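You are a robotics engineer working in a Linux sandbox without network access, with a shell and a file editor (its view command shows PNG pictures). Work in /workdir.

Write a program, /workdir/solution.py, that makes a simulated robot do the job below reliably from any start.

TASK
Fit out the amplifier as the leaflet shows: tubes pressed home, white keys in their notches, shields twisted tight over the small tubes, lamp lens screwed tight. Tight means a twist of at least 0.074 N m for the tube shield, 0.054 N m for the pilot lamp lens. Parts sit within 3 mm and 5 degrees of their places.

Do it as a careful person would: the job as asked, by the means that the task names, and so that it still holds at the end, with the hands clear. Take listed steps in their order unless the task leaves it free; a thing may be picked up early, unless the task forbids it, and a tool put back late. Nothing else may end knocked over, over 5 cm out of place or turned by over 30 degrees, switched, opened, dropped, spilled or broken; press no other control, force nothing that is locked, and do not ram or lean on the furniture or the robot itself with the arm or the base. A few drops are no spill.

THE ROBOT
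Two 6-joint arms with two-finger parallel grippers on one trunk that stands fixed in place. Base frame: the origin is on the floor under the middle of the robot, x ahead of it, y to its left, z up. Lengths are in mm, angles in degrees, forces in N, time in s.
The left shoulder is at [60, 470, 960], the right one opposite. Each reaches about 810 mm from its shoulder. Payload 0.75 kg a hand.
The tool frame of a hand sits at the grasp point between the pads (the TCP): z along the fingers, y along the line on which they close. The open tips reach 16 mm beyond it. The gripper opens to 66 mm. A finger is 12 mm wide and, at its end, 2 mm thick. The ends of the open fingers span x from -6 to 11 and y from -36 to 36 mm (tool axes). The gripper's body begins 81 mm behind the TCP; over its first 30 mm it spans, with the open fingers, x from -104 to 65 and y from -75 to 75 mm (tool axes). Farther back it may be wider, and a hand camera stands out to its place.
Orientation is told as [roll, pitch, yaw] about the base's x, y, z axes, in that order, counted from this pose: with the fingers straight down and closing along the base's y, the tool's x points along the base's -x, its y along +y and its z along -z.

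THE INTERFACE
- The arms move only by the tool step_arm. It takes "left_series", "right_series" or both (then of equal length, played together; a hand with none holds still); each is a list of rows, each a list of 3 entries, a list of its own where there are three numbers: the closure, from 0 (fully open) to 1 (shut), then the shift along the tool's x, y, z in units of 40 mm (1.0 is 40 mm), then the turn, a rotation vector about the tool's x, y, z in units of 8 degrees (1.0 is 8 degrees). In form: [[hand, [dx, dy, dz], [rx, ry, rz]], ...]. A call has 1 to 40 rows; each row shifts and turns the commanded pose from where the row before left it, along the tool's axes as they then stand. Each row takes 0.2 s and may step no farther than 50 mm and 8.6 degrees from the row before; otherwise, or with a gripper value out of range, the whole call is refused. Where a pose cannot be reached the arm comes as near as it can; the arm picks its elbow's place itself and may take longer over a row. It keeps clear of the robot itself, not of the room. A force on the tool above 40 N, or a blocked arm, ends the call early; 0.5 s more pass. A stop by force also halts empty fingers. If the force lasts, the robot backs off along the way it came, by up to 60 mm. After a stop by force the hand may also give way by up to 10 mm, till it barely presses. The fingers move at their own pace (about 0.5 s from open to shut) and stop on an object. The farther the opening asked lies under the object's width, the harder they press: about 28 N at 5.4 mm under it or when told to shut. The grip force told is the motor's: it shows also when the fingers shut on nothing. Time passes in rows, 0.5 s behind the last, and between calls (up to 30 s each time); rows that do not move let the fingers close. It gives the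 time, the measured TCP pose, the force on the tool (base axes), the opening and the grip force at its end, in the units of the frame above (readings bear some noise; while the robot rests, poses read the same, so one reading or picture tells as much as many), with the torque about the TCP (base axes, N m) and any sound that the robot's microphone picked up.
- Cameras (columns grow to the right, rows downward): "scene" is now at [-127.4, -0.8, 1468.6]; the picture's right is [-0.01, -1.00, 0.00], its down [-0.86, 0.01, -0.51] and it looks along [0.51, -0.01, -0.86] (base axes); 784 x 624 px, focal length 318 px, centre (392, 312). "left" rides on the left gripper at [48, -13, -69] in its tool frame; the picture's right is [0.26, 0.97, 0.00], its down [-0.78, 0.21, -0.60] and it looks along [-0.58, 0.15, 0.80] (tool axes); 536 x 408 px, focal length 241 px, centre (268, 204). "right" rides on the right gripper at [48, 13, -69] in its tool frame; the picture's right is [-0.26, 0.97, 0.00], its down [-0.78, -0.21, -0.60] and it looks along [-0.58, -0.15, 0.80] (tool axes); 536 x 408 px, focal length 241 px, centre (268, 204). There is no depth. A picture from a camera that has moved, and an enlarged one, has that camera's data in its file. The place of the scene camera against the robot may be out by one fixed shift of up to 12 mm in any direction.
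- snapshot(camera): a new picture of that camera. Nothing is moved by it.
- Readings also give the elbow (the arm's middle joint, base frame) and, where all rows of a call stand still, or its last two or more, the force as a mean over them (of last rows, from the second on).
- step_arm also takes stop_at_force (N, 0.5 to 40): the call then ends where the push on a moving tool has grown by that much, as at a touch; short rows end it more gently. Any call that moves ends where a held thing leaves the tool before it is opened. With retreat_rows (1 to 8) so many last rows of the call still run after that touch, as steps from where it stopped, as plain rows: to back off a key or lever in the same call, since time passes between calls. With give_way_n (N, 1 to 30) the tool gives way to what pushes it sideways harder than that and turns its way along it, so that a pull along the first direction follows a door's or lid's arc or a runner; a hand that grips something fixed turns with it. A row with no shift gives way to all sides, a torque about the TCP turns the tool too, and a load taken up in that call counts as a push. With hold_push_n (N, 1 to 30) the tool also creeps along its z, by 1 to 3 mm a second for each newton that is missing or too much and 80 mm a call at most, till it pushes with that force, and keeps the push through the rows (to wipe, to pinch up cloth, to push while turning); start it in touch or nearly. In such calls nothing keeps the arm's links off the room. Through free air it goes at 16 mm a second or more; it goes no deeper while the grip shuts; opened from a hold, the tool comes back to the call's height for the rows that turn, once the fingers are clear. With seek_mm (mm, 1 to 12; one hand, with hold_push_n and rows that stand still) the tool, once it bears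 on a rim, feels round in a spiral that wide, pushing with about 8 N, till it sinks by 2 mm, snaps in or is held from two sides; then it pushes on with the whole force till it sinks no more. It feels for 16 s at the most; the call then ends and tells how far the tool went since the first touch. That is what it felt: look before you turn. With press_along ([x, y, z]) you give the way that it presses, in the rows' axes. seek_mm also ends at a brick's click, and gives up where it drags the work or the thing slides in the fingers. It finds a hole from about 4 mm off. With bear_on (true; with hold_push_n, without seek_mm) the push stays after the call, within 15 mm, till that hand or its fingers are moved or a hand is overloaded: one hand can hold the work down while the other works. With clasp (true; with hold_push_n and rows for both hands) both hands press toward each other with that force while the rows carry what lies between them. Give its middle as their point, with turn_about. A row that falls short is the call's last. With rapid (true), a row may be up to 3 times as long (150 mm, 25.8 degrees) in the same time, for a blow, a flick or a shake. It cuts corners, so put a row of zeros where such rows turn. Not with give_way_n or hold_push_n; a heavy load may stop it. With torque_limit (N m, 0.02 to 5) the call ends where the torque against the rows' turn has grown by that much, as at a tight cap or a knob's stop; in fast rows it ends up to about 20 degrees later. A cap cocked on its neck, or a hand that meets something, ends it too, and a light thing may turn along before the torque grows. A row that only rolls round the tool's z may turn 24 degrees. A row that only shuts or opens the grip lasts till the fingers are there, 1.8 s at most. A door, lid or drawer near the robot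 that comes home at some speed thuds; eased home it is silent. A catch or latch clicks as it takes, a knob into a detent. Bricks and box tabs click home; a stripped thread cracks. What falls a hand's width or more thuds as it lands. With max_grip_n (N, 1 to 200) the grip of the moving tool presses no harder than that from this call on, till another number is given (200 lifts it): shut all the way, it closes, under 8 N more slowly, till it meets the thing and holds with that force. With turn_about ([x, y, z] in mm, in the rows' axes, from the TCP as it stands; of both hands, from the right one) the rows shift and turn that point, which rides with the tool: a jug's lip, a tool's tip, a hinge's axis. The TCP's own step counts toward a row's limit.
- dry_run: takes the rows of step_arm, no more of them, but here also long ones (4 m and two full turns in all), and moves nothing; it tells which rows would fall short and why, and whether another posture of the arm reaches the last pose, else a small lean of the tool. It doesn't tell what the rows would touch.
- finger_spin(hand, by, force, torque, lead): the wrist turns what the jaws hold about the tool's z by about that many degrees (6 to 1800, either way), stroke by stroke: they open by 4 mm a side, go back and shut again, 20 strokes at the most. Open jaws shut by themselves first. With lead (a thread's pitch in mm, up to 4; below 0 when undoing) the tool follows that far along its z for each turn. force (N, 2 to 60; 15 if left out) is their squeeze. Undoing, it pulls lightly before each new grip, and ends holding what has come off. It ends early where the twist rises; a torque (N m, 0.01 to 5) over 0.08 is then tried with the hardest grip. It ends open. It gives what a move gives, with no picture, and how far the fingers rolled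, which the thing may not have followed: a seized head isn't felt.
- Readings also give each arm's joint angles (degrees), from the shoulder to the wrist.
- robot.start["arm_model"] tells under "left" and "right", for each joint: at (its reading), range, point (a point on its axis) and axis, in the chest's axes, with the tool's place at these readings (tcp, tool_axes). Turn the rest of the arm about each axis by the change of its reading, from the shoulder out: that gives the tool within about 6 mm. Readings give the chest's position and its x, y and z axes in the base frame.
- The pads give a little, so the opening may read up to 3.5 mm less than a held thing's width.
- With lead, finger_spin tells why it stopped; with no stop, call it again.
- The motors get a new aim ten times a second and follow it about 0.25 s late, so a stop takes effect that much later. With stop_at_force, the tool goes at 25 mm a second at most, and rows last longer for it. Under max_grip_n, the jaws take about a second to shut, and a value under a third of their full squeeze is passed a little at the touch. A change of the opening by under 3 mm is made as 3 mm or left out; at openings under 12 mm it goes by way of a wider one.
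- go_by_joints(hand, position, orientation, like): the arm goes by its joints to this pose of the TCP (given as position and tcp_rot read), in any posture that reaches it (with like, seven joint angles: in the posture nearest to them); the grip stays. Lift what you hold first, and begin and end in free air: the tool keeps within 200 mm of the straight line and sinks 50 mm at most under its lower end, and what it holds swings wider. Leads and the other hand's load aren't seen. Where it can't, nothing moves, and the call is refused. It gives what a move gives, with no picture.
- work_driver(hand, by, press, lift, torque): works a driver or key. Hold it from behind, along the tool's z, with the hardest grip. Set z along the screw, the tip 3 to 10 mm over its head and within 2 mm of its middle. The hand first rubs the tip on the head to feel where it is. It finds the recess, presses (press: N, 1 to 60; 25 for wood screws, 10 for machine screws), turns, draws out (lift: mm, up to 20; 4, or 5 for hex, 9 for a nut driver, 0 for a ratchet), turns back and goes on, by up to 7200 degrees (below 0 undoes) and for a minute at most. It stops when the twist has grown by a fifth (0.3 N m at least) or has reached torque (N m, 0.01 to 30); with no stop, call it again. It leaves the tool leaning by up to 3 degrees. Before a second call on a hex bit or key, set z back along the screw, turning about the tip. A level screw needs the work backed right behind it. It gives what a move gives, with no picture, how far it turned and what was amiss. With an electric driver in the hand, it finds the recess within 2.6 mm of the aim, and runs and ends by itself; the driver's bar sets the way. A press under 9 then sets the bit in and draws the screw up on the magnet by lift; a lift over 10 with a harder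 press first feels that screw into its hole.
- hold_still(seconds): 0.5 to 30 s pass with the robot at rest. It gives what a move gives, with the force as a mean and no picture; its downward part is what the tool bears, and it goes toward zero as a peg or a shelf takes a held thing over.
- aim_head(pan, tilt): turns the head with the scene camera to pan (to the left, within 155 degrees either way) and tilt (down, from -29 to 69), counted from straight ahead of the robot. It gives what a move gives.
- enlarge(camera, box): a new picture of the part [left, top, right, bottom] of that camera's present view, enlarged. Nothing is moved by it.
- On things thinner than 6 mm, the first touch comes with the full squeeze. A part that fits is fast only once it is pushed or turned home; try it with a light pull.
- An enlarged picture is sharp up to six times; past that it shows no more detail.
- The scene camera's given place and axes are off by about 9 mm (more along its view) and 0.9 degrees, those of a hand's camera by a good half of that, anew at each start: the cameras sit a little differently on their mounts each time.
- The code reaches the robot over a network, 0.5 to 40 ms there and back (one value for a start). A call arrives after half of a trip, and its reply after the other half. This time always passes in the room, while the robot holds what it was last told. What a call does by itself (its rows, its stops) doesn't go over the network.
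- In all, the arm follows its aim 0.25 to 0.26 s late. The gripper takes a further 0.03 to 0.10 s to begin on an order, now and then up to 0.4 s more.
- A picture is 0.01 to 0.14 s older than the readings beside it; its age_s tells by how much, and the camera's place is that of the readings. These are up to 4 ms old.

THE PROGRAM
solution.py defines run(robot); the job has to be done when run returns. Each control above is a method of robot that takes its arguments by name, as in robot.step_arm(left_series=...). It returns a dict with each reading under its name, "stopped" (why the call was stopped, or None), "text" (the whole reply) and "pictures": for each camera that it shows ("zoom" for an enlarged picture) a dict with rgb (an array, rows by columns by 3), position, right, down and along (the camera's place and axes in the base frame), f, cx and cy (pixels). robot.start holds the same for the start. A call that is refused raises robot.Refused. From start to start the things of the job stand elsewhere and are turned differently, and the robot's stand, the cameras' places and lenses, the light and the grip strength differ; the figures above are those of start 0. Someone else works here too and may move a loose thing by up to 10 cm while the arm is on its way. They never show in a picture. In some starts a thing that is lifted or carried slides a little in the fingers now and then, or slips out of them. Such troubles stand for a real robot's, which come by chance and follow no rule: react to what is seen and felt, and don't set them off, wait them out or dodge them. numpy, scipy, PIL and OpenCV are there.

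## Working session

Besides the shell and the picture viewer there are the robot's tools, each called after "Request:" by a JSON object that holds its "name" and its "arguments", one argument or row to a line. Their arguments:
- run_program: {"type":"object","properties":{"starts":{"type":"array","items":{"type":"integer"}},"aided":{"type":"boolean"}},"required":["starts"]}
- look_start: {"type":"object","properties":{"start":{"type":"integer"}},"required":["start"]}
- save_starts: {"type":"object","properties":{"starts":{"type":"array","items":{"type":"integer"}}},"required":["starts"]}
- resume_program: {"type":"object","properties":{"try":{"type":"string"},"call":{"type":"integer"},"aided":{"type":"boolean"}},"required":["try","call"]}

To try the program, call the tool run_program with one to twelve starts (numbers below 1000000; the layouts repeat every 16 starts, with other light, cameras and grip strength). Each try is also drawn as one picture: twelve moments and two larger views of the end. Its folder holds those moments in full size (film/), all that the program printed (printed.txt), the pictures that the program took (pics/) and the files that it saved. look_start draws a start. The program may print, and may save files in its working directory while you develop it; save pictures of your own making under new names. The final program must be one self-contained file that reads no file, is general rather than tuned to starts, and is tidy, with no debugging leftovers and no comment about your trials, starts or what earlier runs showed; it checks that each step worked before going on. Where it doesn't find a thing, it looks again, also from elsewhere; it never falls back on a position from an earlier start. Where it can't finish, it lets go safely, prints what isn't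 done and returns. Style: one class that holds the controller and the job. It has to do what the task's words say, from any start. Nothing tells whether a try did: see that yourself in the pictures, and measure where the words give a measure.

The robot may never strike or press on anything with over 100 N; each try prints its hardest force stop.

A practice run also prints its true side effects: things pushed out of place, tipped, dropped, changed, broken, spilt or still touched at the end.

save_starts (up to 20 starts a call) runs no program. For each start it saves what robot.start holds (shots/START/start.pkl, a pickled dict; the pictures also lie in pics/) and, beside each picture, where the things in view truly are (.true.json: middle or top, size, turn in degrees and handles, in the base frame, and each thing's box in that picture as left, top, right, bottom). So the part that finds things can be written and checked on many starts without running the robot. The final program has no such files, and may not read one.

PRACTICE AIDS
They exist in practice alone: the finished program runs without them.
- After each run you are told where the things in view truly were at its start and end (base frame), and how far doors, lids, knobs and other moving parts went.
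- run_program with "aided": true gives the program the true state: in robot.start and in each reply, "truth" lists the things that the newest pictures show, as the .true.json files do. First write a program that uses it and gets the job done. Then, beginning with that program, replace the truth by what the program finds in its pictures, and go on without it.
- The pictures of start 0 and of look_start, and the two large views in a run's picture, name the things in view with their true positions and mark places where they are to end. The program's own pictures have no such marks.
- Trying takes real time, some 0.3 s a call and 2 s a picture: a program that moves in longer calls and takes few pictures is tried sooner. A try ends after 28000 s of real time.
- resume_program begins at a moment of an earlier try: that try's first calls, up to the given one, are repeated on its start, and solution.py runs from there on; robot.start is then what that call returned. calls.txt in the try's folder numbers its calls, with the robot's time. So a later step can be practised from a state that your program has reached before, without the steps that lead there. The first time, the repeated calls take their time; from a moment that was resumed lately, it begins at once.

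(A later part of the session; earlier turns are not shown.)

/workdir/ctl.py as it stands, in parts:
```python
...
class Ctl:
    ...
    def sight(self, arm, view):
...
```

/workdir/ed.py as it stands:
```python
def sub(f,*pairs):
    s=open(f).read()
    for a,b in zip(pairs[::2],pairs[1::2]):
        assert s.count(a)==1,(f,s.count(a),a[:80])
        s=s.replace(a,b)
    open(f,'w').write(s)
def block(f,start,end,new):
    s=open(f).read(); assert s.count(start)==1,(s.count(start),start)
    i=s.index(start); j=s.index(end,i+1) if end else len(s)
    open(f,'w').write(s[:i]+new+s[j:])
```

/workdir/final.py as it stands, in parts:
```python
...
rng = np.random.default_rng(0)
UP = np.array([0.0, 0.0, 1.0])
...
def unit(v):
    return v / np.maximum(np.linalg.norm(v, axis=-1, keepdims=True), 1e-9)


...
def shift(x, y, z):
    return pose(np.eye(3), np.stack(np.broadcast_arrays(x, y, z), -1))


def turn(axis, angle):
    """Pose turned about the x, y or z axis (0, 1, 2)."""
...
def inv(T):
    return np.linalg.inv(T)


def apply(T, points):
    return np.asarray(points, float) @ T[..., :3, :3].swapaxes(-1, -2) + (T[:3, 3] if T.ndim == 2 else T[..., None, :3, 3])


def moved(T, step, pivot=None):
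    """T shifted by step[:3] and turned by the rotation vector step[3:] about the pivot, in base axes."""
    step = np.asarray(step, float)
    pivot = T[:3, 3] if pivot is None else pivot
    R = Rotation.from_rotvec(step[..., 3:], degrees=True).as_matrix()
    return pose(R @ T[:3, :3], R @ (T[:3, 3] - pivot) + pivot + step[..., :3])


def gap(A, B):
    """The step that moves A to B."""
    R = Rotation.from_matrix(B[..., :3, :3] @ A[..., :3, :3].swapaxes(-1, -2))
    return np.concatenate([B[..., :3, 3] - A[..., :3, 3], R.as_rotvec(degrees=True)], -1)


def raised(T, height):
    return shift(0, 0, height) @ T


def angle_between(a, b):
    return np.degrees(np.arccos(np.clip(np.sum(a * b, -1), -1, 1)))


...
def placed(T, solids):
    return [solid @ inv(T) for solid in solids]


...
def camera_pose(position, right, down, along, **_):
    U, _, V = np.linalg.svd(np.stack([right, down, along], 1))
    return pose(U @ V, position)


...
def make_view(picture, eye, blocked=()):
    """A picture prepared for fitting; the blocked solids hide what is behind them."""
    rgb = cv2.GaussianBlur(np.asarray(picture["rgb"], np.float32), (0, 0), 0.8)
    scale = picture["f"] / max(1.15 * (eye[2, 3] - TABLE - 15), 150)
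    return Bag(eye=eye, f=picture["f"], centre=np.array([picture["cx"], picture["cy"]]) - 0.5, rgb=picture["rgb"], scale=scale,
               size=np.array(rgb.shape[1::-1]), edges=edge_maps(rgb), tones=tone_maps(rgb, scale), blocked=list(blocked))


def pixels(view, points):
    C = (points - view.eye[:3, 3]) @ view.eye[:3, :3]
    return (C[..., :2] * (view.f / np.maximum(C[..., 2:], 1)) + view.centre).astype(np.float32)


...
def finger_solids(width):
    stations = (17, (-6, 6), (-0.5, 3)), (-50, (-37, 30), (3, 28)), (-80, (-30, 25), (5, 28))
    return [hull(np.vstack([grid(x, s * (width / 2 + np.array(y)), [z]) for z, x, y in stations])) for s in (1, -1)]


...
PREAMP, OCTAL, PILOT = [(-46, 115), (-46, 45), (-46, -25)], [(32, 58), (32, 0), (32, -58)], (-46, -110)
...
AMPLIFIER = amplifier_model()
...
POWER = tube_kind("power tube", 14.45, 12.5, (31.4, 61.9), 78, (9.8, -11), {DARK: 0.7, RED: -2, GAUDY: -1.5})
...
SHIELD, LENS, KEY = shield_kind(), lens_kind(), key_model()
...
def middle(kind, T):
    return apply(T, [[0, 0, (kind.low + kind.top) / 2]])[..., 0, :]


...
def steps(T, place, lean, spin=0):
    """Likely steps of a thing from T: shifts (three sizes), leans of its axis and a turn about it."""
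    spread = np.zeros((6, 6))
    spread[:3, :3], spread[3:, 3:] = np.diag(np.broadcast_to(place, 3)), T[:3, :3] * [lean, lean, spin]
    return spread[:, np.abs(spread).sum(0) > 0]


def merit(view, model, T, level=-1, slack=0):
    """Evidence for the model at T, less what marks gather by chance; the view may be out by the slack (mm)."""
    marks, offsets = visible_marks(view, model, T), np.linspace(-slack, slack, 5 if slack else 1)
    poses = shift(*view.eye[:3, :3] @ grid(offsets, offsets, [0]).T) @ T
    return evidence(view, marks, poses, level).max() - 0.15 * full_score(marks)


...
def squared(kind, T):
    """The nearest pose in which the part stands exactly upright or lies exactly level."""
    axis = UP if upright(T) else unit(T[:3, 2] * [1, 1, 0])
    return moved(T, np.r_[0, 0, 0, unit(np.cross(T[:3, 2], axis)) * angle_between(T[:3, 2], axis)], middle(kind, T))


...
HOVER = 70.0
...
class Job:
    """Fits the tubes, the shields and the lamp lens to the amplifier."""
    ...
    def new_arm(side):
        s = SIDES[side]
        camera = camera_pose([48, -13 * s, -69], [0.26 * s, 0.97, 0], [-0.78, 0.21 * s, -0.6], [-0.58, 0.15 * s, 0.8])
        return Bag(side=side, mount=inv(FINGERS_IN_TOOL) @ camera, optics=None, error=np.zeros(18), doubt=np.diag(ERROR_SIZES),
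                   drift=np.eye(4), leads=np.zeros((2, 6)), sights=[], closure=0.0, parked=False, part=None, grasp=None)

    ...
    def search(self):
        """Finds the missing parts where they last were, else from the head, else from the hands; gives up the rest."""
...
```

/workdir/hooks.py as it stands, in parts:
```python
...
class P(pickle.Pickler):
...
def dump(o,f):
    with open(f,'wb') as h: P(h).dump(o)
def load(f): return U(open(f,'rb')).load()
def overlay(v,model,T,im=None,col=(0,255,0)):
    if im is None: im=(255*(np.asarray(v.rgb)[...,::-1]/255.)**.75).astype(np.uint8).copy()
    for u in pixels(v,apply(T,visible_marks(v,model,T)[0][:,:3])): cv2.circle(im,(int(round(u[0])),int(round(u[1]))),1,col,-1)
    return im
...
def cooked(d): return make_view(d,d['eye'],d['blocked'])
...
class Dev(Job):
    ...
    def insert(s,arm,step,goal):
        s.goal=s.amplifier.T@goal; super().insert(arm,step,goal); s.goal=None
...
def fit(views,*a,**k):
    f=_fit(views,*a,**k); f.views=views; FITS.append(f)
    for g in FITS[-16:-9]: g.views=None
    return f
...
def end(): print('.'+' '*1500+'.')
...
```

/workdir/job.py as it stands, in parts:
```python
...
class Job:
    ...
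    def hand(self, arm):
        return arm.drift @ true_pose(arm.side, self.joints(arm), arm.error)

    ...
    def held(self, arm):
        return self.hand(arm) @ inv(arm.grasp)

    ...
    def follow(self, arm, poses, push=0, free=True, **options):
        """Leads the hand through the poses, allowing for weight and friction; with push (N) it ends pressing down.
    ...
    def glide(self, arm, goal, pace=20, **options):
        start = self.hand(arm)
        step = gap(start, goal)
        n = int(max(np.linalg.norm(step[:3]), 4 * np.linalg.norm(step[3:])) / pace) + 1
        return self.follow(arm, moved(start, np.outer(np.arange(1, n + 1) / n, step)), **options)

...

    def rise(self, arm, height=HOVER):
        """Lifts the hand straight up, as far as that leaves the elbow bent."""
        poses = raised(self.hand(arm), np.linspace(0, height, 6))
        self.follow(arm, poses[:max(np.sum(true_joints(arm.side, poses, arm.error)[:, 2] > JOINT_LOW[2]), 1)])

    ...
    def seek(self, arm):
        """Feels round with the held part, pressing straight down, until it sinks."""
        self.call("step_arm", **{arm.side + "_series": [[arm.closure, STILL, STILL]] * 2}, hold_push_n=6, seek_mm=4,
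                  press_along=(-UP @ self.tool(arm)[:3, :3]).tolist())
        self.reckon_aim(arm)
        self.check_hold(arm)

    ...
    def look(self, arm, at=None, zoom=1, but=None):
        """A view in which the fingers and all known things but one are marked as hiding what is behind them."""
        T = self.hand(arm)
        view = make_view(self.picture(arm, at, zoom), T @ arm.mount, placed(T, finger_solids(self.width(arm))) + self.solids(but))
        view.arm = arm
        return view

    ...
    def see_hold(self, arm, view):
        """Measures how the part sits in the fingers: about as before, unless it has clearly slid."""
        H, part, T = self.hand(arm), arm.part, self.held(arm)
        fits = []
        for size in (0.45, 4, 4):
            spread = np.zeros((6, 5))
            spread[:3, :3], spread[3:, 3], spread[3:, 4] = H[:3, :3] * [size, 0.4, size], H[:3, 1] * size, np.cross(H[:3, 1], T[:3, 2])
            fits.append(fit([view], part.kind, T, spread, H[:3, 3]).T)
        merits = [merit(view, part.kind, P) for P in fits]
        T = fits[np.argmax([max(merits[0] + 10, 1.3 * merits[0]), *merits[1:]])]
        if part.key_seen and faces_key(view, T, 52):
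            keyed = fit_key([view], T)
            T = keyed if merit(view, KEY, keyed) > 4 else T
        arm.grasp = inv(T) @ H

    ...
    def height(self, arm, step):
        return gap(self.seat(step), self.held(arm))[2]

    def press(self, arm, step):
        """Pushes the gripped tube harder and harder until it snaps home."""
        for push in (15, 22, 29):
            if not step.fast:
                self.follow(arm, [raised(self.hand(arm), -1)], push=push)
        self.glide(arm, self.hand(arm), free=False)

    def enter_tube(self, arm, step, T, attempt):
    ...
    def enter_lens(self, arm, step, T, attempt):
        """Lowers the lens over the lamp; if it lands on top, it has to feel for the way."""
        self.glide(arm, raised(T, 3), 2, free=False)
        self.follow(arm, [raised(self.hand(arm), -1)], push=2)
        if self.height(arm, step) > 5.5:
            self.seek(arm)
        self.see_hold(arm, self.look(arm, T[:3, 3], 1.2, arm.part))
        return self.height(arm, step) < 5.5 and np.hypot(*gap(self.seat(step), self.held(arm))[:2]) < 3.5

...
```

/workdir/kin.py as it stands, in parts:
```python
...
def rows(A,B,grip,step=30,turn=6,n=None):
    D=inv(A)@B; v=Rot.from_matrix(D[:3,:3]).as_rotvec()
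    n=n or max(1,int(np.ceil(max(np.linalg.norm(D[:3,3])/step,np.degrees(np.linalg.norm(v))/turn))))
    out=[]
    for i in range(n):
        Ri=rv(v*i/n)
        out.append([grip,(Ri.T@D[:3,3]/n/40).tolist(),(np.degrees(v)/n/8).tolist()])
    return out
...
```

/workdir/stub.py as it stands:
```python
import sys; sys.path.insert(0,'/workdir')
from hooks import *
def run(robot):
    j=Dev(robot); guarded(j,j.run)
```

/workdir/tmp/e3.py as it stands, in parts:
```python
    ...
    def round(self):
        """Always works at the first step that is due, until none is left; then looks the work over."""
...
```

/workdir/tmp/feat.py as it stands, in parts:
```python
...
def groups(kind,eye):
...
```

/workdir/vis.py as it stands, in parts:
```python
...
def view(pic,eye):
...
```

View /workdir/tmp/m.png

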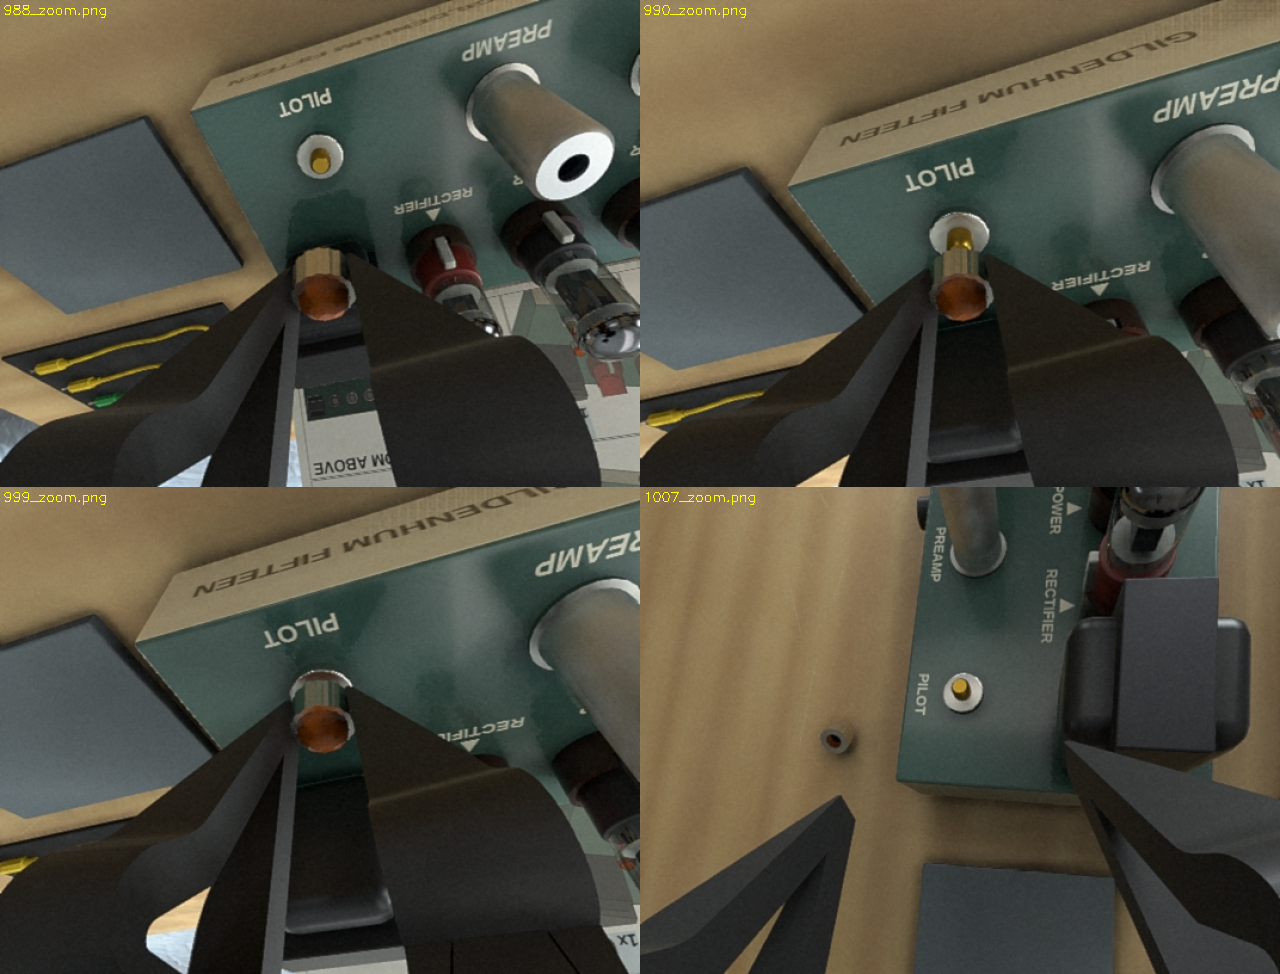

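```bash
cd /workdir && sed -n '925,955p' runs/054_start70/calls.txt | tr '\n' ';'; cat runs/054_start70/pics/999_zoom.json; ls runs/054_start70/film
```

```text
925 1268.7 s step_arm;926 1269.8 s step_arm;927 1271.9 s step_arm;928 1273.3 s go_by_joints;929 1274.3 s hold_still;930 1274.3 s enlarge;931 1276.3 s step_arm;932 1276.3 s enlarge;933 1277.8 s step_arm;934 1278.9 s step_arm;935 1280.0 s step_arm;936 1281.2 s step_arm;937 1282.3 s step_arm;938 1283.4 s step_arm;939 1285.5 s step_arm;940 1286.4 s step_arm;941 1286.4 s enlarge;942 1287.8 s step_arm;943 1289.9 s step_arm;944 1291.5 s step_arm;945 1292.5 s go_by_joints;946 1294.2 s go_by_joints;947 1295.0 s go_by_joints;948 1296.0 s hold_still;949 1296.0 s enlarge;950 1297.4 s step_arm;951 1299.5 s step_arm;952 1300.8 s go_by_joints;953 1302.0 s go_by_joints;954 1303.3 s go_by_joints;955 1304.3 s hold_still;{"position": [460.5, -167.2, 885.9], "right": [0.3102, 0.9457, 0.0969], "down": [0.6506, -0.2855, 0.7037], "along": [0.6932, -0.1553, -0.7038], "f": 289.1, "cx": 284.2, "cy": 198.8, "age_s": 0.101}00_0s.png
01_40s.png
02_96s.png
03_164s.png
04_262s.png
05_412s.png
06_638s.png
07_764s.png
08_914s.png
09_1128s.png
10_1331s.png
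11_1638s.png
```

```bash
cd /workdir && cat > solution.py <<'E'
import sys; sys.path.insert(0,'/workdir')
from hooks import *
def run(robot):
    def show(tag,r):
        print(tag,{k:r[k] for k in('t','right_position','right_tcp_rot','right_width','right_wrist_force','right_wrist_torque','right_joint angles')},r.get('heard'))
        r=robot.snapshot(camera='right')
        print('   ',[(t['name'],t['centre'],t['tilt']) for t in r['truth'] if 'lens' in t['name'] or 'chassis' in t['name']])
    show('start',robot.start)
    show('wait',robot.hold_still(seconds=1))
    c=1-27.6/66
    show('open',robot.step_arm(right_series=[[c,[0,0,0],[0,0,0]]]*2,max_grip_n=200))
    show('wait',robot.hold_still(seconds=1))
    end()
E
```

```text
(no output)
```

Request:
{"name": "resume_program", "arguments": {
  "try": "054_start70",
  "call": 941,
  "aided": true
}}

```text
start 70: the program ran to its end; ended at 1291 s after 7 calls; force stops 0; side effects: none; picture: runs/055_start70/film.png
truly, at the start (base frame, mm): amplifier chassis middle [570.0, -65.0, 801.0], turned -90.0 degrees; power tube middle [582.0, 313.0, 793.0], turned -50.0 degrees; power tube middle [582.0, 246.0, 793.0], turned -145.0 degrees; rectifier tube middle [561.0, 116.0, 755.0], turned -96.0 degrees; small glass tube middle [475.0, 224.0, 750.0], turned 158.0 degrees; small glass tube middle [633.0, 145.0, 750.0], turned -111.0 degrees; small glass tube middle [478.0, 172.0, 750.0], turned -100.0 degrees; tube shield middle [537.0, -418.0, 763.0], turned 65.0 degrees; tube shield middle [509.0, -258.0, 760.0], turned 40.0 degrees; tube shield middle [626.0, -391.0, 761.0], turned -101.0 degrees; pilot lamp lens middle [538.0, -384.0, 758.0], turned -173.0 degrees; shield board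 middle [555.0, -355.0, 744.0], turned -90.0 degrees
truly, at the end (base frame, mm): amplifier chassis middle [566.0, -67.0, 801.0], turned -91.0 degrees; power tube middle [602.0, -68.0, 841.0], turned -90.0 degrees; power tube middle [604.0, -10.0, 841.0], turned -90.0 degrees; rectifier tube middle [601.0, -126.0, 835.0], turned -91.0 degrees; tube shield middle [527.0, -21.0, 827.0], turned 25.0 degrees; tube shield middle [526.0, -91.0, 827.0], turned 129.0 degrees; tube shield middle [529.0, 49.0, 827.0], turned 72.0 degrees; pilot lamp lens middle [481.0, -137.0, 749.0], turned -161.0 degrees; shield board middle [555.0, -355.0, 744.0], turned -90.0 degrees; yellow patch lead middle [691.0, -410.0, 748.0]; amplifier leaflet middle [810.0, -69.0, 873.0], turned -92.0 degrees; black cable mat middle [730.0, -435.0, 742.0], turned -90.0 degrees; yellow plug middle [671.0, -516.0, 751.0], turned 0.0 degrees
, 'right_wrist_force': [-0.4, -0.8, 9.2], 'right_wrist_torque': [-0.04, 0.0, 0.01], 'right_joint angles': [33.5, 40.2, 0.0, 75.2, -3.8, 55.2, 39.1]} None
    [('amplifier chassis', [566.0, -67.0, 801.0], 0), ('pilot lamp lens', [519.0, -175.0, 816.0], 1)]
open {'t': 1289.1, 'right_position': [517.2, -180.0, 820.8], 'right_tcp_rot': [2.9, -9.0, -3.9], 'right_width': 27.8, 'right_wrist_force': [1.2, 0.5, 1.6], 'right_wrist_torque': [-0.07, 0.13, -0.03], 'right_joint angles': [33.5, 40.6, 0.0, 75.4, -3.8, 55.2, 39.1]} None
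    [('amplifier chassis', [566.0, -67.0, 801.0], 0), ('pilot lamp lens', [481.0, -137.0, 749.0], 0)]
wait {'t': 1290.6, 'right_position': [517.0, -180.3, 820.3], 'right_tcp_rot': [2.9, -9.0, -3.9], 'right_width': 27.8, 'right_wrist_force': [0.4, 0.7, 1.6], 'right_wrist_torque': [-0.1, 0.1, 0.02], 'right_joint angles': [33.5, 40.6, 0.0, 75.5, -3.8, 55.2, 39.1]} None
    [('amplifier chassis', [566.0, -67.0, 801.0], 0), ('pilot lamp lens', [481.0, -137.0, 749.0], 0)]
.                                                                                                                                                                                                                                                                                                                                                                                                                                                                                                                                                                                                                                                                                                                                                                                                                                                                                                                                                                                                                                                                                                                                                                                                                                                                                                                                                                                                                                                                                                                                                            .
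```

```bash
cd /workdir && cat > tmp/l70.py <<'E'
from hooks import *
import json
from PIL import Image
A=shift(566,-67,795)@turn(2,-1)@shift(6,0,0)
def pic(n):
    d=json.load(open(f'runs/054_start70/pics/{n}_zoom.json')); d['rgb']=np.array(Image.open(f'runs/054_start70/pics/{n}_zoom.png').convert('RGB')); return d
arm=Job.new_arm('right'); ims=[]
for n in (988,990,999):
    d=pic(n); E=camera_pose(**d); H=E@inv(arm.mount)
    v=make_view(d,E,placed(H,finger_solids(19))+[s for p in PREAMP for s in placed(A@shift(*p,2),SHIELD.solids)]+[s for p in OCTAL for s in placed(A@shift(*p,12),POWER.solids)])
    f=geo.fit([v],AMPLIFIER,A,steps(A,(8,8,8),3,3),H[:3,3]); 
    for _ in range(2): f=geo.fit([v],AMPLIFIER,f.T,steps(A,(3,3,3),1,1),H[:3,3])
    v.eye=A@inv(f.T)@E; print(n,'amp',round(f.match,2),round(f.count),'eye',v.eye[:3,3],gap(E,v.eye)); v.blocked=[]
    im=overlay(v,AMPLIFIER,A,None,(255,255,0))
    if n==999: L=inv(v.eye)@shift(519,-175,807); print('true lens in cam',L[:3,3])
    H=v.eye@inv(arm.mount); T0=shift(*apply(H,[-3,0,14]))@shift(0,0,-7)
    best=max((geo.fit([v],LENS,shift(*rng.normal(size=3)*3)@T0,steps(T0,(4,4,4),2)) for _ in range(6)),key=lambda f:f.score)
    print('  lens',best.T[:3,3],'in cam',(inv(v.eye)@best.T)[:3,3],round(best.match,2),round(best.count),'tilt',angle_between(best.T[:3,2],UP).round(1))
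    ray=unit(best.T[:3,3]+9*UP-v.eye[:3,3])
    print('  along ray',[round(geo.fit([v],LENS,shift(*k*ray)@best.T,np.r_[v.eye[:3,:2]*.5,np.zeros((3,2))],levels=(2,3,3)).score) for k in range(-8,9,2)])
    ims.append(overlay(v,LENS,best.T,im))
cv2.imwrite('tmp/m.png',np.hstack([cv2.resize(i[100:330,170:370],None,fx=2.2,fy=2.2) for i in ims]))
E
./py tmp/l70.py
```

```text
988 amp 0.47 154 eye [ 454.2 -156.9  960.7] [-11.1  12.7   2.1  -2.8  -1.    1.8]
  lens [ 525.4 -177.4  878. ] in cam [ -5.7  -6.9 110.7] 0.46 126 tilt 0.5
  along ray [39, 39, 42, 52, 58, 54, 48, 51, 51]
990 amp 0.39 105 eye [ 450.4 -154.7  902.6] [-10.2  11.8   2.8  -2.2   0.1   2.5]
  lens [ 522.  -175.8  820. ] in cam [ -5.7  -6.7 111. ] 0.44 128 tilt 1.5
  along ray [34, 36, 41, 52, 56, 55, 50, 50, 52]
999 amp 0.42 70 eye [ 450.5 -153.5  887.5] [-10.   13.7   1.6  -2.5   0.2   2.5]
true lens in cam [ -6.6  -7.  107.4]
  lens [ 525.  -175.6  800.2] in cam [ -6.   -7.7 116.4] 0.45 127 tilt 1.7
  along ray [48, 51, 50, 53, 57, 57, 55, 54, 51]
```

View /workdir/tmp/m.png

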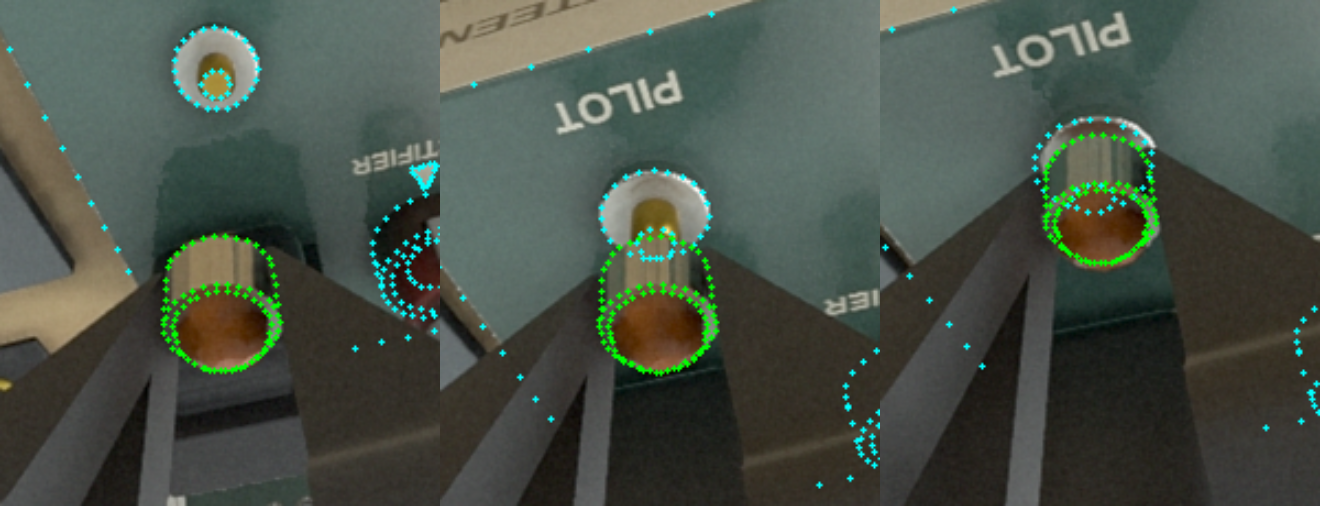

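```bash
cd /workdir && for f in runs/04[0-9]_start*/printed.txt; do awk -v f=$(echo $f | cut -d/ -f2) '/take lens/{on=1; print f, substr($0,1,70); k=0} /take [^l]|STATE fasten/{on=0} /inspect.* lens m.*true-est/{print f, $0} on&&/follow|hold|took|seek| p[0-9]/{print "     ",$0}' $f; done | grep -v "^ *$" | sed 's/  */ /g; s/\[ /[/g' | cut -c1-150 | grep -c true-est;  for f in runs/04[2-9]_start*/printed.txt; do awk -v f=$(echo $f | cut -d/ -f2) '/take lens/{on=1; printf "\n%s %s ", f, $8 $9 $10} /take [^l]|STATE fasten/{on=0} on&&/follow|hold/&&/true-est/{split($0,a,"true-est"); split(a[2],b,"tilt"); printf "%s%s", substr($2,1,1), b[1]}' $f; done | sed 's/  */ /g; s/\[ /[/g' | grep "\[" | cut -c1-200
```

```text
108
042_start16 beta90camvslack9 f [0.5 -0.2 0.6] f [-0. 0. 1.1] h [-1.5 -0.5 -1.2] h [-1.5 -0.2 -0.4] 
042_start17 beta10camvslack14 f [-1.1 0.3 1.3] f [-1.2 0. 1.9] h [-1.5 -1.5 2.5] h [-0.9 -1.7 3.2] 
042_start18 beta10camvslack14 f [-0.7 -0. -0.5] f [-1. 0.1 -0.2] h [-0.5 -0.4 -0. ] h [0.2 -0. 0.1] 
042_start19 beta20camvslack14 f [-1.6 0.6 0.6] f [-1.4 0.9 -0. ] h [0.6 -0.1 0.2] h [-0.4 -0.7 1.8] 
042_start20 beta20camvslack14 f [-0.2 -1. 2.3] f [-0.5 -1.2 2.1] h [-1.1 -2.3 2.2] h [-1. -1.2 2.6] 
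042_start22 beta10camvslack14 f [-0.6 -0.5 1.1] f [-1.2 0. 0.9] h [-0.6 0.1 1.4] h [-1.2 -0.5 2. ] 
042_start23 beta10camvslack14 f [-0.1 0. -0.6] f [0.3 0.1 -0.7] h [-0.1 0.4 -0. ] h [-0.8 0.6 0.4] 
042_start29 beta10camvslack14 f [-0.9 0.2 -0.8] f [-1.4 0.1 -1. ] h [-4.6 -1.5 6.5] h [-4.8 -1.5 6.8] 
045_start24 beta20camvslack14 f [1.3 0.5 0.2] f [1. 1. -0.] h [-0.1 0.3 0. ] h [0. 0.2 0.7] h [-0.6 -0.8 1.5] 
045_start25 beta10camvslack14 f [-1. -0.1 0.2] f [-1.2 -0.1 0.3] h [-0.9 -0.4 0.3] h [0.1 0.1 0.4] h [0. -0.5 1.2] 
045_start26 beta10camvslack14 f [0.5 -0.2 0.3] f [0.6 -0.4 0.3] h [0.6 0.1 0.3] h [0.6 -0.6 0.5] h [-0.2 -0.8 1.2] 
045_start27 beta20camvslack14 f [-0.4 0.9 1.6] f [-0.3 -0.1 1.7] h [-1.4 -1.1 2.1] h [-1.7 -1.1 1.7] h [-1.3 -1.7 1.6] 
045_start28 beta10camvslack14 f [0.8 -1.1 0.2] f [0.6 -1. 0.8] h [-0.1 -0.9 2. ] h [-0. 0.1 1.9] h [0.3 -0.8 1.8] 
045_start31 beta10camvslack14 f [0.3 0.6 2.5] f [0.2 0.6 3.3] h [-4.3 -1.6 5.9] h [-2.7 -1.7 4.8] h [-4.5 -3.3 6.2] h [1. -2.2 2.2] h [-1. -2.4 4.1] h [-1.3 -2.6 3.6] 
045_start33 beta0camvslack14 f [-0.7 0.4 1.8] f [-0.6 0.3 1.2] h [-0.7 -0.4 1.2] h [-0.8 -0.9 1.9] h [-0.9 -0.1 1.9] 
045_start38 beta10camvslack14 f [-1.2 -0.1 0. ] f [-1.3 0.5 0.5] h [-1.1 0.4 0.2] h [-1.1 -0.1 0.6] h [-1.5 -0.1 0.8] 
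045_start39 beta10camvslack14 f [-0.8 -0.2 -0.2] f [-0.5 -0.1 -0.5] h [-0.5 -0.4 -0.4] h [0.1 0.2 0.7] h [-0.9 -0.1 1.8] 
```

```bash
cd /workdir && for r in 042_start29 045_start31 042_start17; do echo $r; awk '/take lens/{on=1} /take [^l]|STATE fasten/{on=0} on' runs/$r/printed.txt | grep -v STATE | head -14 | sed 's/  */ /g; s/\[ /[/g' | cut -c1-170; done; ls runs/042_start29 runs/045_start31 | grep -c hold_
```

```text
042_start29
[965] take lens right cost 1/2 depth0 beta10 camv slack14 -> seat
[972] follow m0.56/128 [-0.2 -0.3 -0.2] | true-est [-0.9 0.2 -0.8] tilt 0/1
[974] follow m0.54/129 [0.5 0.1 0.2] | true-est [-1.4 0.1 -1. ] tilt 0/1
[978] took F[0.7 0.6 -1.1] M[0.04, -0.03, -0.05] w16.7 g31.7 [-0.3 -0.1 -1.1 0.1 0. -0.1]
[981] hold 16 35 37 [4.8 1.5 -7. -0.7 3.1 0. ] | true-est [-4.6 -1.5 6.5] tilt 1/2
[981] learn right m0.74 n133 [-0.3 0.1 -0.4 0.1 0.1 0. ]
[983] hold 30 31 31 [-0. -0.1 0.2 -0.2 -0.1 0. ] | true-est [-4.8 -1.5 6.8] tilt 3/0
[983] learn right m0.69 n93 None
[986] p0 [-1.5 -0.3 7.3 -0.2 0.4 0.2] F[-4.3 -2.2 -1. ] M[0.08, -0.13, 0.01] w16.7 g31.4
[987] stop: step_arm stopped in row 2 (right hand): it sank and bears again, or is held from two sides; the commanded pose is now t
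[987] seek 9 [5.1 1.2 -3.8 -0. 0.2 -0.3]
045_start31
[1022] take lens right cost 4/5 depth0 beta10 camv slack14 -> seat
[1026] follow m0.60/112 [-1.9 0.9 0.3] | true-est [0.3 0.6 2.5] tilt 0/0
[1028] follow m0.52/112 [0.1 -0. -0.7] | true-est [0.2 0.6 3.3] tilt 0/0
[1036] took F[-0.5 0.6 -0.4] M[-0.08, 0.09, -0.02] w17.7 g33.1 [-0.2 -0.1 -0.9 -0. -0. -0.1]
[1039] hold 20 33 32 [3.4 2. -2.4 -0.6 -0.3 -0. ] | true-est [-4.3 -1.6 5.9] tilt 1/1
[1039] learn right m0.71 n138 [-0.3 0.5 0. -0.1 -0. -0.1]
[1041] hold 29 30 30 [0. -0. 0. -0. -0.1 -0. ] | true-est [-2.7 -1.7 4.8] tilt 1/0
[1041] learn right m0.62 n132 [0.1 0.5 -0.3 -0.1 -0.1 -0.1]
[1043] p0 [-0.6 -0.6 6.9 -0.3 0.3 -0.1] F[-3.7 -4.2 -1.5] M[0.06, -0.12, -0.01] w17.7 g32.9
[1044] stop: step_arm stopped in row 2 (right hand): it sank and bears again, or is held from two sides; the commanded pose is now t
[1044] seek 6 [5.3 3.7 -3. 0.5 -0.8 0.1]
[1045] hold 27 32 30 [-0.6 -0.3 -0. 0.1 0. -0. ] | true-est [-4.5 -3.3 6.2] tilt 0/1
[1049] hold 29 32 33 [-0.1 -0.4 -0.4 -0.8 -0.2 0. ] | true-est [1. -2.2 2.2] tilt 3/2
[1049] learn right m0.60 n160 [2.4 0.3 -0.4 -0.2 -0.5 0.4]
042_start17
[1027] take lens right cost 2/3 depth0 beta10 camv slack14 -> seat
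[1033] follow m0.63/114 [-0.8 0.1 0.2] | true-est [-1.1 0.3 1.3] tilt 0/0
[1035] follow m0.51/112 [0.1 0.3 -0.6] | true-est [-1.2 0. 1.9] tilt 0/0
[1044] took F[1.1 1.1 -0.2] M[0.0, 0.1, 0.01] w17.5 g32.8 [-0.3 -0.4 -0.5 -0.1 0.1 -0.2]
[1047] hold 30 33 32 [0.5 0.6 -0.4 0.2 -0.1 -0. ] | true-est [-1.5 -1.5 2.5] tilt 1/1
[1047] learn right m0.53 n166 [-0.1 0.4 -0.9 0. 0. 0. ]
[1049] hold 32 31 31 [0.2 0.1 0.2 -0.5 -0.8 0. ] | true-est [-0.9 -1.7 3.2] tilt 1/1
[1049] learn right m0.53 n162 [-0.2 0.7 -0.3 0. 0. 0. ]
[1051] p0 [-1.3 -0.1 5.3 -0.1 0.4 0.1] F[0.5 2. 0.2] M[-0.03, 0.11, 0.01] w17.5 g33.1
[1052] seek 10 [4.8 12. 4.8 0.9 -1.2 0.2]
53
```

```bash
cd /workdir && cat thold2.py | head -30; cat > tmp/lh.py <<'E'
from hooks import *
import glob,re
cases=[]
for f in sorted(glob.glob('runs/04[2-9]_start*/hold_*.pkl')):
    d,kind,H,G=load(f)
    if kind is not LENS: continue
    n=int(re.findall(r'hold_(\d+)',f)[0]); txt=open(os.path.dirname(f)+'/printed.txt').read()
    m=re.search(rf'\[{n}\]\s+hold [-\d ]+\[([^\]]*)\] \| true-est \[([^\]]*)\]',txt)
    if not m: continue
    st,te=(np.array(x.split(),float) for x in m.groups())
    cases.append((f,d,H,G,st,te))
print(len(cases)); dump(cases,'tmp/lens_holds.pkl')
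E
./py tmp/lh.py; ls runs/042_start29/*.jpg | tail -8
```

```text
import sys,re,glob,numpy as np
rows={}
for f in sorted(sum((glob.glob(f'runs/{r}_*/printed.txt') for r in sys.argv[1:]),[])):
    kind=None
    for l in open(f):
        m=re.match(r'\[\d+\] take (\w+)',l)
        if m: kind=m[1]; info=re.search(r'(left|right).*(beta\d+)',l).groups()
        m=re.match(r'\[(\d+)\]   hold ([-\d ]+) \[(.*?)\] \| true-est \[(.*?)\] tilt (\d+)/(\d+)(?: key(-?\d+))?',l)
        if m:
            ch=np.array(m[3].split(),float); e=np.array(m[4].split(),float); 
            if kind in('power','rectifier') and int(m[6])<20: e[0]+=2*(m[7] is not None and abs(int(m[7]))<20)
            rows.setdefault(kind,[]).append((f[5:16],m[1],info,m[2],ch,e,int(m[5]),int(m[6]),m[7]))
for k,r in rows.items():
    E=np.array([x[5] for x in r]); print(k,len(r),'rms',np.sqrt((E**2).mean(0)).round(1),'jumps',sum(np.linalg.norm(x[4][:5])>3 for x in r))
    for x in r:
        if np.linalg.norm(x[5][:2])>2.8 or abs(x[6]-x[7])>3 or (x[8] and abs(int(x[8]))>4): print('   ',x[0],x[1],*x[2],x[3],x[4].round().astype(int),x[5].round(1),x[6],x[7],x[8])
46
runs/042_start29/o0993_height.jpg
runs/042_start29/o1098_height.jpg
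runs/042_start29/o1102_height.jpg
runs/042_start29/o1106_height.jpg
runs/042_start29/o1112_height.jpg
runs/042_start29/o1116_height.jpg
runs/042_start29/o1120_height.jpg
runs/042_start29/o1124_height.jpg
```

```bash
cd /workdir && cat > tmp/lh2.py <<'E'
from hooks import *
cases=load('tmp/lens_holds.pkl'); ims=[]; rows=[]
for f,d,H,G,st,te in cases:
    v=cooked(d); T0=H@inv(G); E=T0@moved(np.eye(4),st); P=shift(*te)@E; P=squared(LENS,P)
    c=middle(LENS,P); ray=unit(c-v.eye[:3,3]); across=np.r_[v.eye[:3,:2]*1.2,np.zeros((3,2))]; across=np.c_[across,steps(P,0,1)]
    ks=np.arange(-9,10,1.5); fs=[geo.fit([v],LENS,shift(*k*ray)@P,across,c,levels=(1,2,3,3),samples=60,rounds=3) for k in ks]; sc=np.array([x.score for x in fs]); rows.append(sc-sc.mean())
    print(f[5:28],'prior err',(inv(v.eye)[:3,:3]@(middle(LENS,T0)-c)).round(1),'best',ks[sc.argmax()],sc.round().astype(int))
    u=pixels(v,c).astype(int); im=np.pad(overlay(v,LENS,fs[6].T),((60,60),(60,60),(0,0)))[u[1]+10:u[1]+110,u[0]+10:u[0]+110]; ims.append(cv2.resize(im,None,fx=2,fy=2))
print(np.mean(rows,0).round(1))
ims=ims[::2][:18]; cv2.imwrite('tmp/m.png',np.vstack([np.hstack(ims[i:i+6]) for i in range(0,18,6)]))
E
./py tmp/lh2.py | sed 's/  */ /g'
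```

```text
042_start16/hold_785.pk prior err [ 1.1 -0.2 1.7] best 6.0 [16 17 17 25 28 31 31 31 33 35 36 32 28]
042_start16/hold_787.pk prior err [ 0.2 -0.7 1.4] best 6.0 [16 17 19 22 24 23 22 21 22 24 24 24 22]
042_start17/hold_1047.p prior err [-0.2 -0.6 2.4] best 1.5 [33 37 38 37 42 49 52 53 51 49 49 48 47]
042_start17/hold_1049.p prior err [ 0.3 -1.3 3.6] best 1.5 [31 34 34 36 36 45 53 56 51 49 48 46 46]
042_start18/hold_788.pk prior err [-0.5 0.4 0.1] best 0.0 [29 28 33 32 36 38 39 39 38 39 38 37 35]
042_start18/hold_790.pk prior err [ 0.1 -0. -0. ] best -1.5 [26 27 28 33 36 38 37 36 34 34 34 34 33]
042_start19/hold_936.pk prior err [-0.2 -1.4 -0.5] best 0.0 [29 34 35 40 46 49 51 47 45 45 44 45 44]
042_start19/hold_938.pk prior err [ 0. -1. 1.6] best 1.5 [25 27 30 32 35 39 43 49 47 45 42 40 36]
042_start20/hold_814.pk prior err [ 0. -0.9 2.8] best 0.0 [34 35 35 38 43 45 49 48 42 38 39 39 44]
042_start20/hold_816.pk prior err [ 0.7 -1.4 3.5] best 1.5 [23 24 27 28 34 40 45 47 43 37 37 36 37]
042_start22/hold_1000.p prior err [ 0. -0.3 0.8] best 0.0 [36 41 38 36 45 50 51 46 43 42 42 42 43]
042_start22/hold_1002.p prior err [ 0. -0.3 2. ] best 0.0 [32 37 37 36 36 44 49 47 42 39 40 40 40]
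042_start23/hold_978.pk prior err [ 0.1 -0.1 0.1] best -1.5 [27 28 33 39 45 51 48 43 42 42 43 41 40]
042_start23/hold_980.pk prior err [-0.4 0.3 0.6] best 0.0 [28 33 30 35 41 47 48 45 38 41 43 44 42]
042_start29/hold_981.pk prior err [-0.1 -0.2 -0.9] best 9.0 [25 29 35 40 46 50 48 46 46 50 52 52 54]
042_start29/hold_983.pk prior err [ 0.8 -2.1 8.3] best 9.0 [29 33 39 44 45 42 44 45 46 47 46 46 48]
045_start24/hold_889.pk prior err [-0.2 -0.2 -0.9] best 0.0 [25 26 28 35 42 45 46 44 41 40 43 45 45]
045_start24/hold_891.pk prior err [-0.1 -0.7 -0.2] best 1.5 [25 30 34 35 41 48 52 52 46 43 45 44 46]
045_start24/hold_900.pk prior err [-0.4 -0.7 1.4] best 1.5 [35 33 30 31 38 44 47 47 43 43 46 46 43]
045_start25/hold_714.pk prior err [-0.4 0.2 0.6] best 1.5 [35 38 39 42 47 50 57 57 52 46 47 47 47]
045_start25/hold_716.pk prior err [-0.1 -0.4 0.3] best 1.5 [31 37 40 41 41 48 54 56 53 49 46 49 48]
045_start25/hold_725.pk prior err [ 0.5 -0.3 1.4] best 1.5 [38 43 45 45 46 49 54 57 55 49 47 43 37]
045_start26/hold_787.pk prior err [-0.1 -0.3 -0.2] best -1.5 [26 33 37 39 41 43 41 40 37 38 35 34 33]
045_start26/hold_789.pk prior err [ 1.2 -0.6 0.8] best 0.0 [26 27 29 32 38 43 47 47 43 40 39 38 38]
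045_start26/hold_796.pk prior err [ 0.2 -0.1 1.4] best 0.0 [31 32 31 33 41 45 46 42 39 41 39 37 33]
045_start27/hold_766.pk prior err [ 0.3 -0.9 2.8] best 9.0 [30 33 36 38 40 43 44 47 44 44 46 47 48]
045_start27/hold_768.pk prior err [-0.5 -0.4 2.5] best 1.5 [29 32 35 37 39 43 46 48 46 41 39 39 41]
045_start27/hold_774.pk prior err [ 0.6 -0.2 2.4] best 1.5 [34 37 39 42 43 46 49 54 50 44 44 41 40]
045_start28/hold_930.pk prior err [-1.1 -1.2 1.4] best 1.5 [33 35 37 40 45 47 49 50 50 48 47 46 44]
045_start28/hold_932.pk prior err [-0.2 -1. 1. ] best -1.5 [32 33 35 35 39 42 40 35 36 37 36 39 39]
045_start28/hold_941.pk prior err [-0.3 -1.3 1.5] best -1.5 [34 36 38 37 38 39 39 39 39 39 39 38 30]
045_start31/hold_1039.p prior err [-0.9 -2.1 2.9] best 1.5 [31 33 35 35 40 44 50 53 51 50 49 51 50]
045_start31/hold_1041.p prior err [ 0.2 -1.2 5.6] best -1.5 [34 38 39 46 52 57 56 52 46 47 47 47 45]
045_start31/hold_1045.p prior err [ 0.9 -0.3 8.7] best 1.5 [37 37 38 44 48 52 53 54 50 49 47 45 46]
045_start31/hold_1049.p prior err [ 2.5 -1.1 1.5] best -3.0 [30 36 43 48 48 47 45 42 43 43 42 38 41]
045_start31/hold_1051.p prior err [ 1. -1. 4.3] best 7.5 [30 30 35 40 44 44 43 41 44 43 43 44 39]
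045_start31/hold_1056.p prior err [ 1.8 -0.8 4.1] best 0.0 [36 39 41 47 49 50 52 47 46 44 45 44 37]
045_start33/hold_881.pk prior err [ 0. -0.3 1. ] best 9.0 [23 28 31 35 37 39 40 42 42 41 44 45 45]
045_start33/hold_883.pk prior err [ 1. -0.7 1.7] best 9.0 [28 30 29 30 32 36 38 40 42 41 39 41 43]
045_start33/hold_891.pk prior err [ 0.7 -0.2 1.9] best 3.0 [39 41 38 40 39 41 40 45 47 45 45 46 43]
045_start38/hold_967.pk prior err [0.1 0.2 1.2] best 0.0 [36 39 41 42 47 53 58 55 47 49 51 52 54]
045_start38/hold_969.pk prior err [0.3 0.3 1.2] best 1.5 [36 38 41 40 43 48 56 57 52 51 52 51 50]
045_start38/hold_978.pk prior err [0.1 2.2 1.6] best 1.5 [41 40 41 39 41 42 51 52 48 47 48 49 46]
045_start39/hold_918.pk prior err [ 0.6 0. -0.1] best -1.5 [31 33 37 41 49 49 49 43 44 41 43 42 48]
045_start39/hold_920.pk prior err [-0.4 -0.3 0.1] best 0.0 [27 33 36 39 44 49 50 44 41 43 45 46 48]
045_start39/hold_926.pk prior err [0. 0. 1.3] best 7.5 [41 41 35 41 40 40 48 44 45 48 49 49 44]
[-10.3 -7.7 -5.9 -3.2 0.5 3.8 6. 5.4 3.3 2.3 2.4 2.1 1.2]
```

View /workdir/tmp/m.png

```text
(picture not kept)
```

```bash
cd /workdir && cat > tmp/lh3.py <<'E'
from hooks import *
cases=load('tmp/lens_holds.pkl')
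def hold(view,H,T,k):
    fits=[]; sight=unit(T[:3,3]-view.eye[:3,3])
    for size in (0.45,4,4):
        spread=np.zeros((6,5))
        spread[:3,:3],spread[3:,3],spread[3:,4]=H[:3,:3]*[size,0.4,size],H[:3,1]*size,np.cross(H[:3,1],T[:3,2])
        spread[:3]-=k*np.outer(sight,sight@spread[:3])
        fits.append(geo.fit([view],LENS,T,spread,H[:3,3]).T)
    m=[merit(view,LENS,P) for P in fits]
    return fits[np.argmax([max(m[0]+10,1.3*m[0]),*m[1:]])]
R={}
for f,d,H,G,st,te in cases:
    v=cooked(d); T0=H@inv(G); P=squared(LENS,shift(*te)@T0@moved(np.eye(4),st)); c=middle(LENS,P)
    if np.linalg.norm(middle(LENS,T0)-c)>4: continue
    for slide in ((0,0,0),(0,0,3),(0,0,6),(2.5,0,0)):
        for k in (0,.6,.75,.85):
            T=hold(v,H,shift(*slide)@T0,k); e=T[:3,3]-P[:3,3]; R.setdefault((slide,k),[]).append((np.hypot(*e[:2]),e[2],angle_between(T[:3,2],UP)))
for key,r in R.items():
    r=np.array(r); print(key,len(r),'xy mean/90/max',np.r_[r[:,0].mean(),np.percentile(r[:,0],90),r[:,0].max()].round(1),'z min/mean/max',np.r_[r[:,1].min(),r[:,1].mean(),r[:,1].max()].round(1),'tilt',r[:,2].max().round())
E
./py tmp/lh3.py
```

```text
((0, 0, 0), 0) 41 xy mean/90/max [1.4 2.2 7.6] z min/mean/max [-7.4 -1.5  1.3] tilt 3.0
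((0, 0, 0), 0.6) 41 xy mean/90/max [1.2 2.1 4.2] z min/mean/max [-5.3 -1.3  1.3] tilt 2.0
((0, 0, 0), 0.75) 41 xy mean/90/max [1.2 2.1 3.8] z min/mean/max [-3.3 -1.   1.3] tilt 8.0
((0, 0, 0), 0.85) 41 xy mean/90/max [1.1 2.  2.5] z min/mean/max [-3.2 -1.   1.3] tilt 2.0
((0, 0, 3), 0) 41 xy mean/90/max [1.2 2.3 4.4] z min/mean/max [-5.3  0.2  2. ] tilt 9.0
((0, 0, 3), 0.6) 41 xy mean/90/max [1.1 2.2 3.1] z min/mean/max [-1.6  0.7  2.4] tilt 3.0
((0, 0, 3), 0.75) 41 xy mean/90/max [1.1 2.2 3.1] z min/mean/max [-1.6  0.8  2.5] tilt 3.0
((0, 0, 3), 0.85) 41 xy mean/90/max [1.2 2.3 3.4] z min/mean/max [-1.6  0.8  2.5] tilt 8.0
((0, 0, 6), 0) 41 xy mean/90/max [2.6 4.4 5.9] z min/mean/max [-6.8 -2.3  3.4] tilt 9.0
((0, 0, 6), 0.6) 41 xy mean/90/max [1.4 2.9 3.4] z min/mean/max [-2.2  0.3  1.9] tilt 10.0
((0, 0, 6), 0.75) 41 xy mean/90/max [2.  3.7 5.4] z min/mean/max [-1.5  1.   3.4] tilt 11.0
((0, 0, 6), 0.85) 41 xy mean/90/max [2.5 4.1 5.8] z min/mean/max [-0.5  1.6  4.6] tilt 12.0
((2.5, 0, 0), 0) 41 xy mean/90/max [2.7 6.4 8.2] z min/mean/max [-9.5 -2.8  1.9] tilt 5.0
((2.5, 0, 0), 0.6) 41 xy mean/90/max [2.3 3.4 3.8] z min/mean/max [-5.7 -2.2  2. ] tilt 4.0
((2.5, 0, 0), 0.75) 41 xy mean/90/max [2.2 3.4 4.2] z min/mean/max [-5.4 -1.8  2. ] tilt 6.0
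((2.5, 0, 0), 0.85) 41 xy mean/90/max [2.  3.3 3.7] z min/mean/max [-4.4 -1.8  2. ] tilt 3.0
```

```bash
cd /workdir && cat > tmp/e5.py <<'E'
from ed import *
sub('job.py','''        """Measures how the part sits in the fingers: about as before, unless it has clearly slid."""
        H, part, T = self.hand(arm), arm.part, self.held(arm)
        fits = []
''','''        """Measures how the part sits in the fingers: about as before, unless it has clearly slid.

        The lens is too small to tell its distance from the camera, so that is kept nearly as it was."""
        H, part, T = self.hand(arm), arm.part, self.held(arm)
        fits, sight = [], unit(T[:3, 3] - view.eye[:3, 3])
''','''            fits.append(fit([view], part.kind, T, spread, H[:3, 3]).T)
''','''            spread[:3] -= 0.72 * (part.kind is LENS) * np.outer(sight, sight @ spread[:3])
            fits.append(fit([view], part.kind, T, spread, H[:3, 3]).T)
''','''        if self.height(arm, step) > 5.5:
            self.seek(arm)
        self.see_hold(arm, self.look(arm, T[:3, 3], 1.2, arm.part))
''','''        if self.height(arm, step) > 4.5:
            self.seek(arm)
        self.ease(arm)
        self.see_hold(arm, self.look(arm, T[:3, 3], 1.2, arm.part))
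''','''                self.follow(arm, [raised(self.hand(arm), -1)], push=push)
        self.glide(arm, self.hand(arm), free=False)
''','''                self.follow(arm, [raised(self.hand(arm), -1)], push=push)
        self.ease(arm)
''','''    def rise(self, arm, height=HOVER):''','''    def ease(self, arm):
        """Ends a push without moving the hand."""
        self.glide(arm, self.hand(arm), free=False)

    def rise(self, arm, height=HOVER):''')
E
./py tmp/e5.py && cp stub.py solution.py
```

```text
(no output)
```

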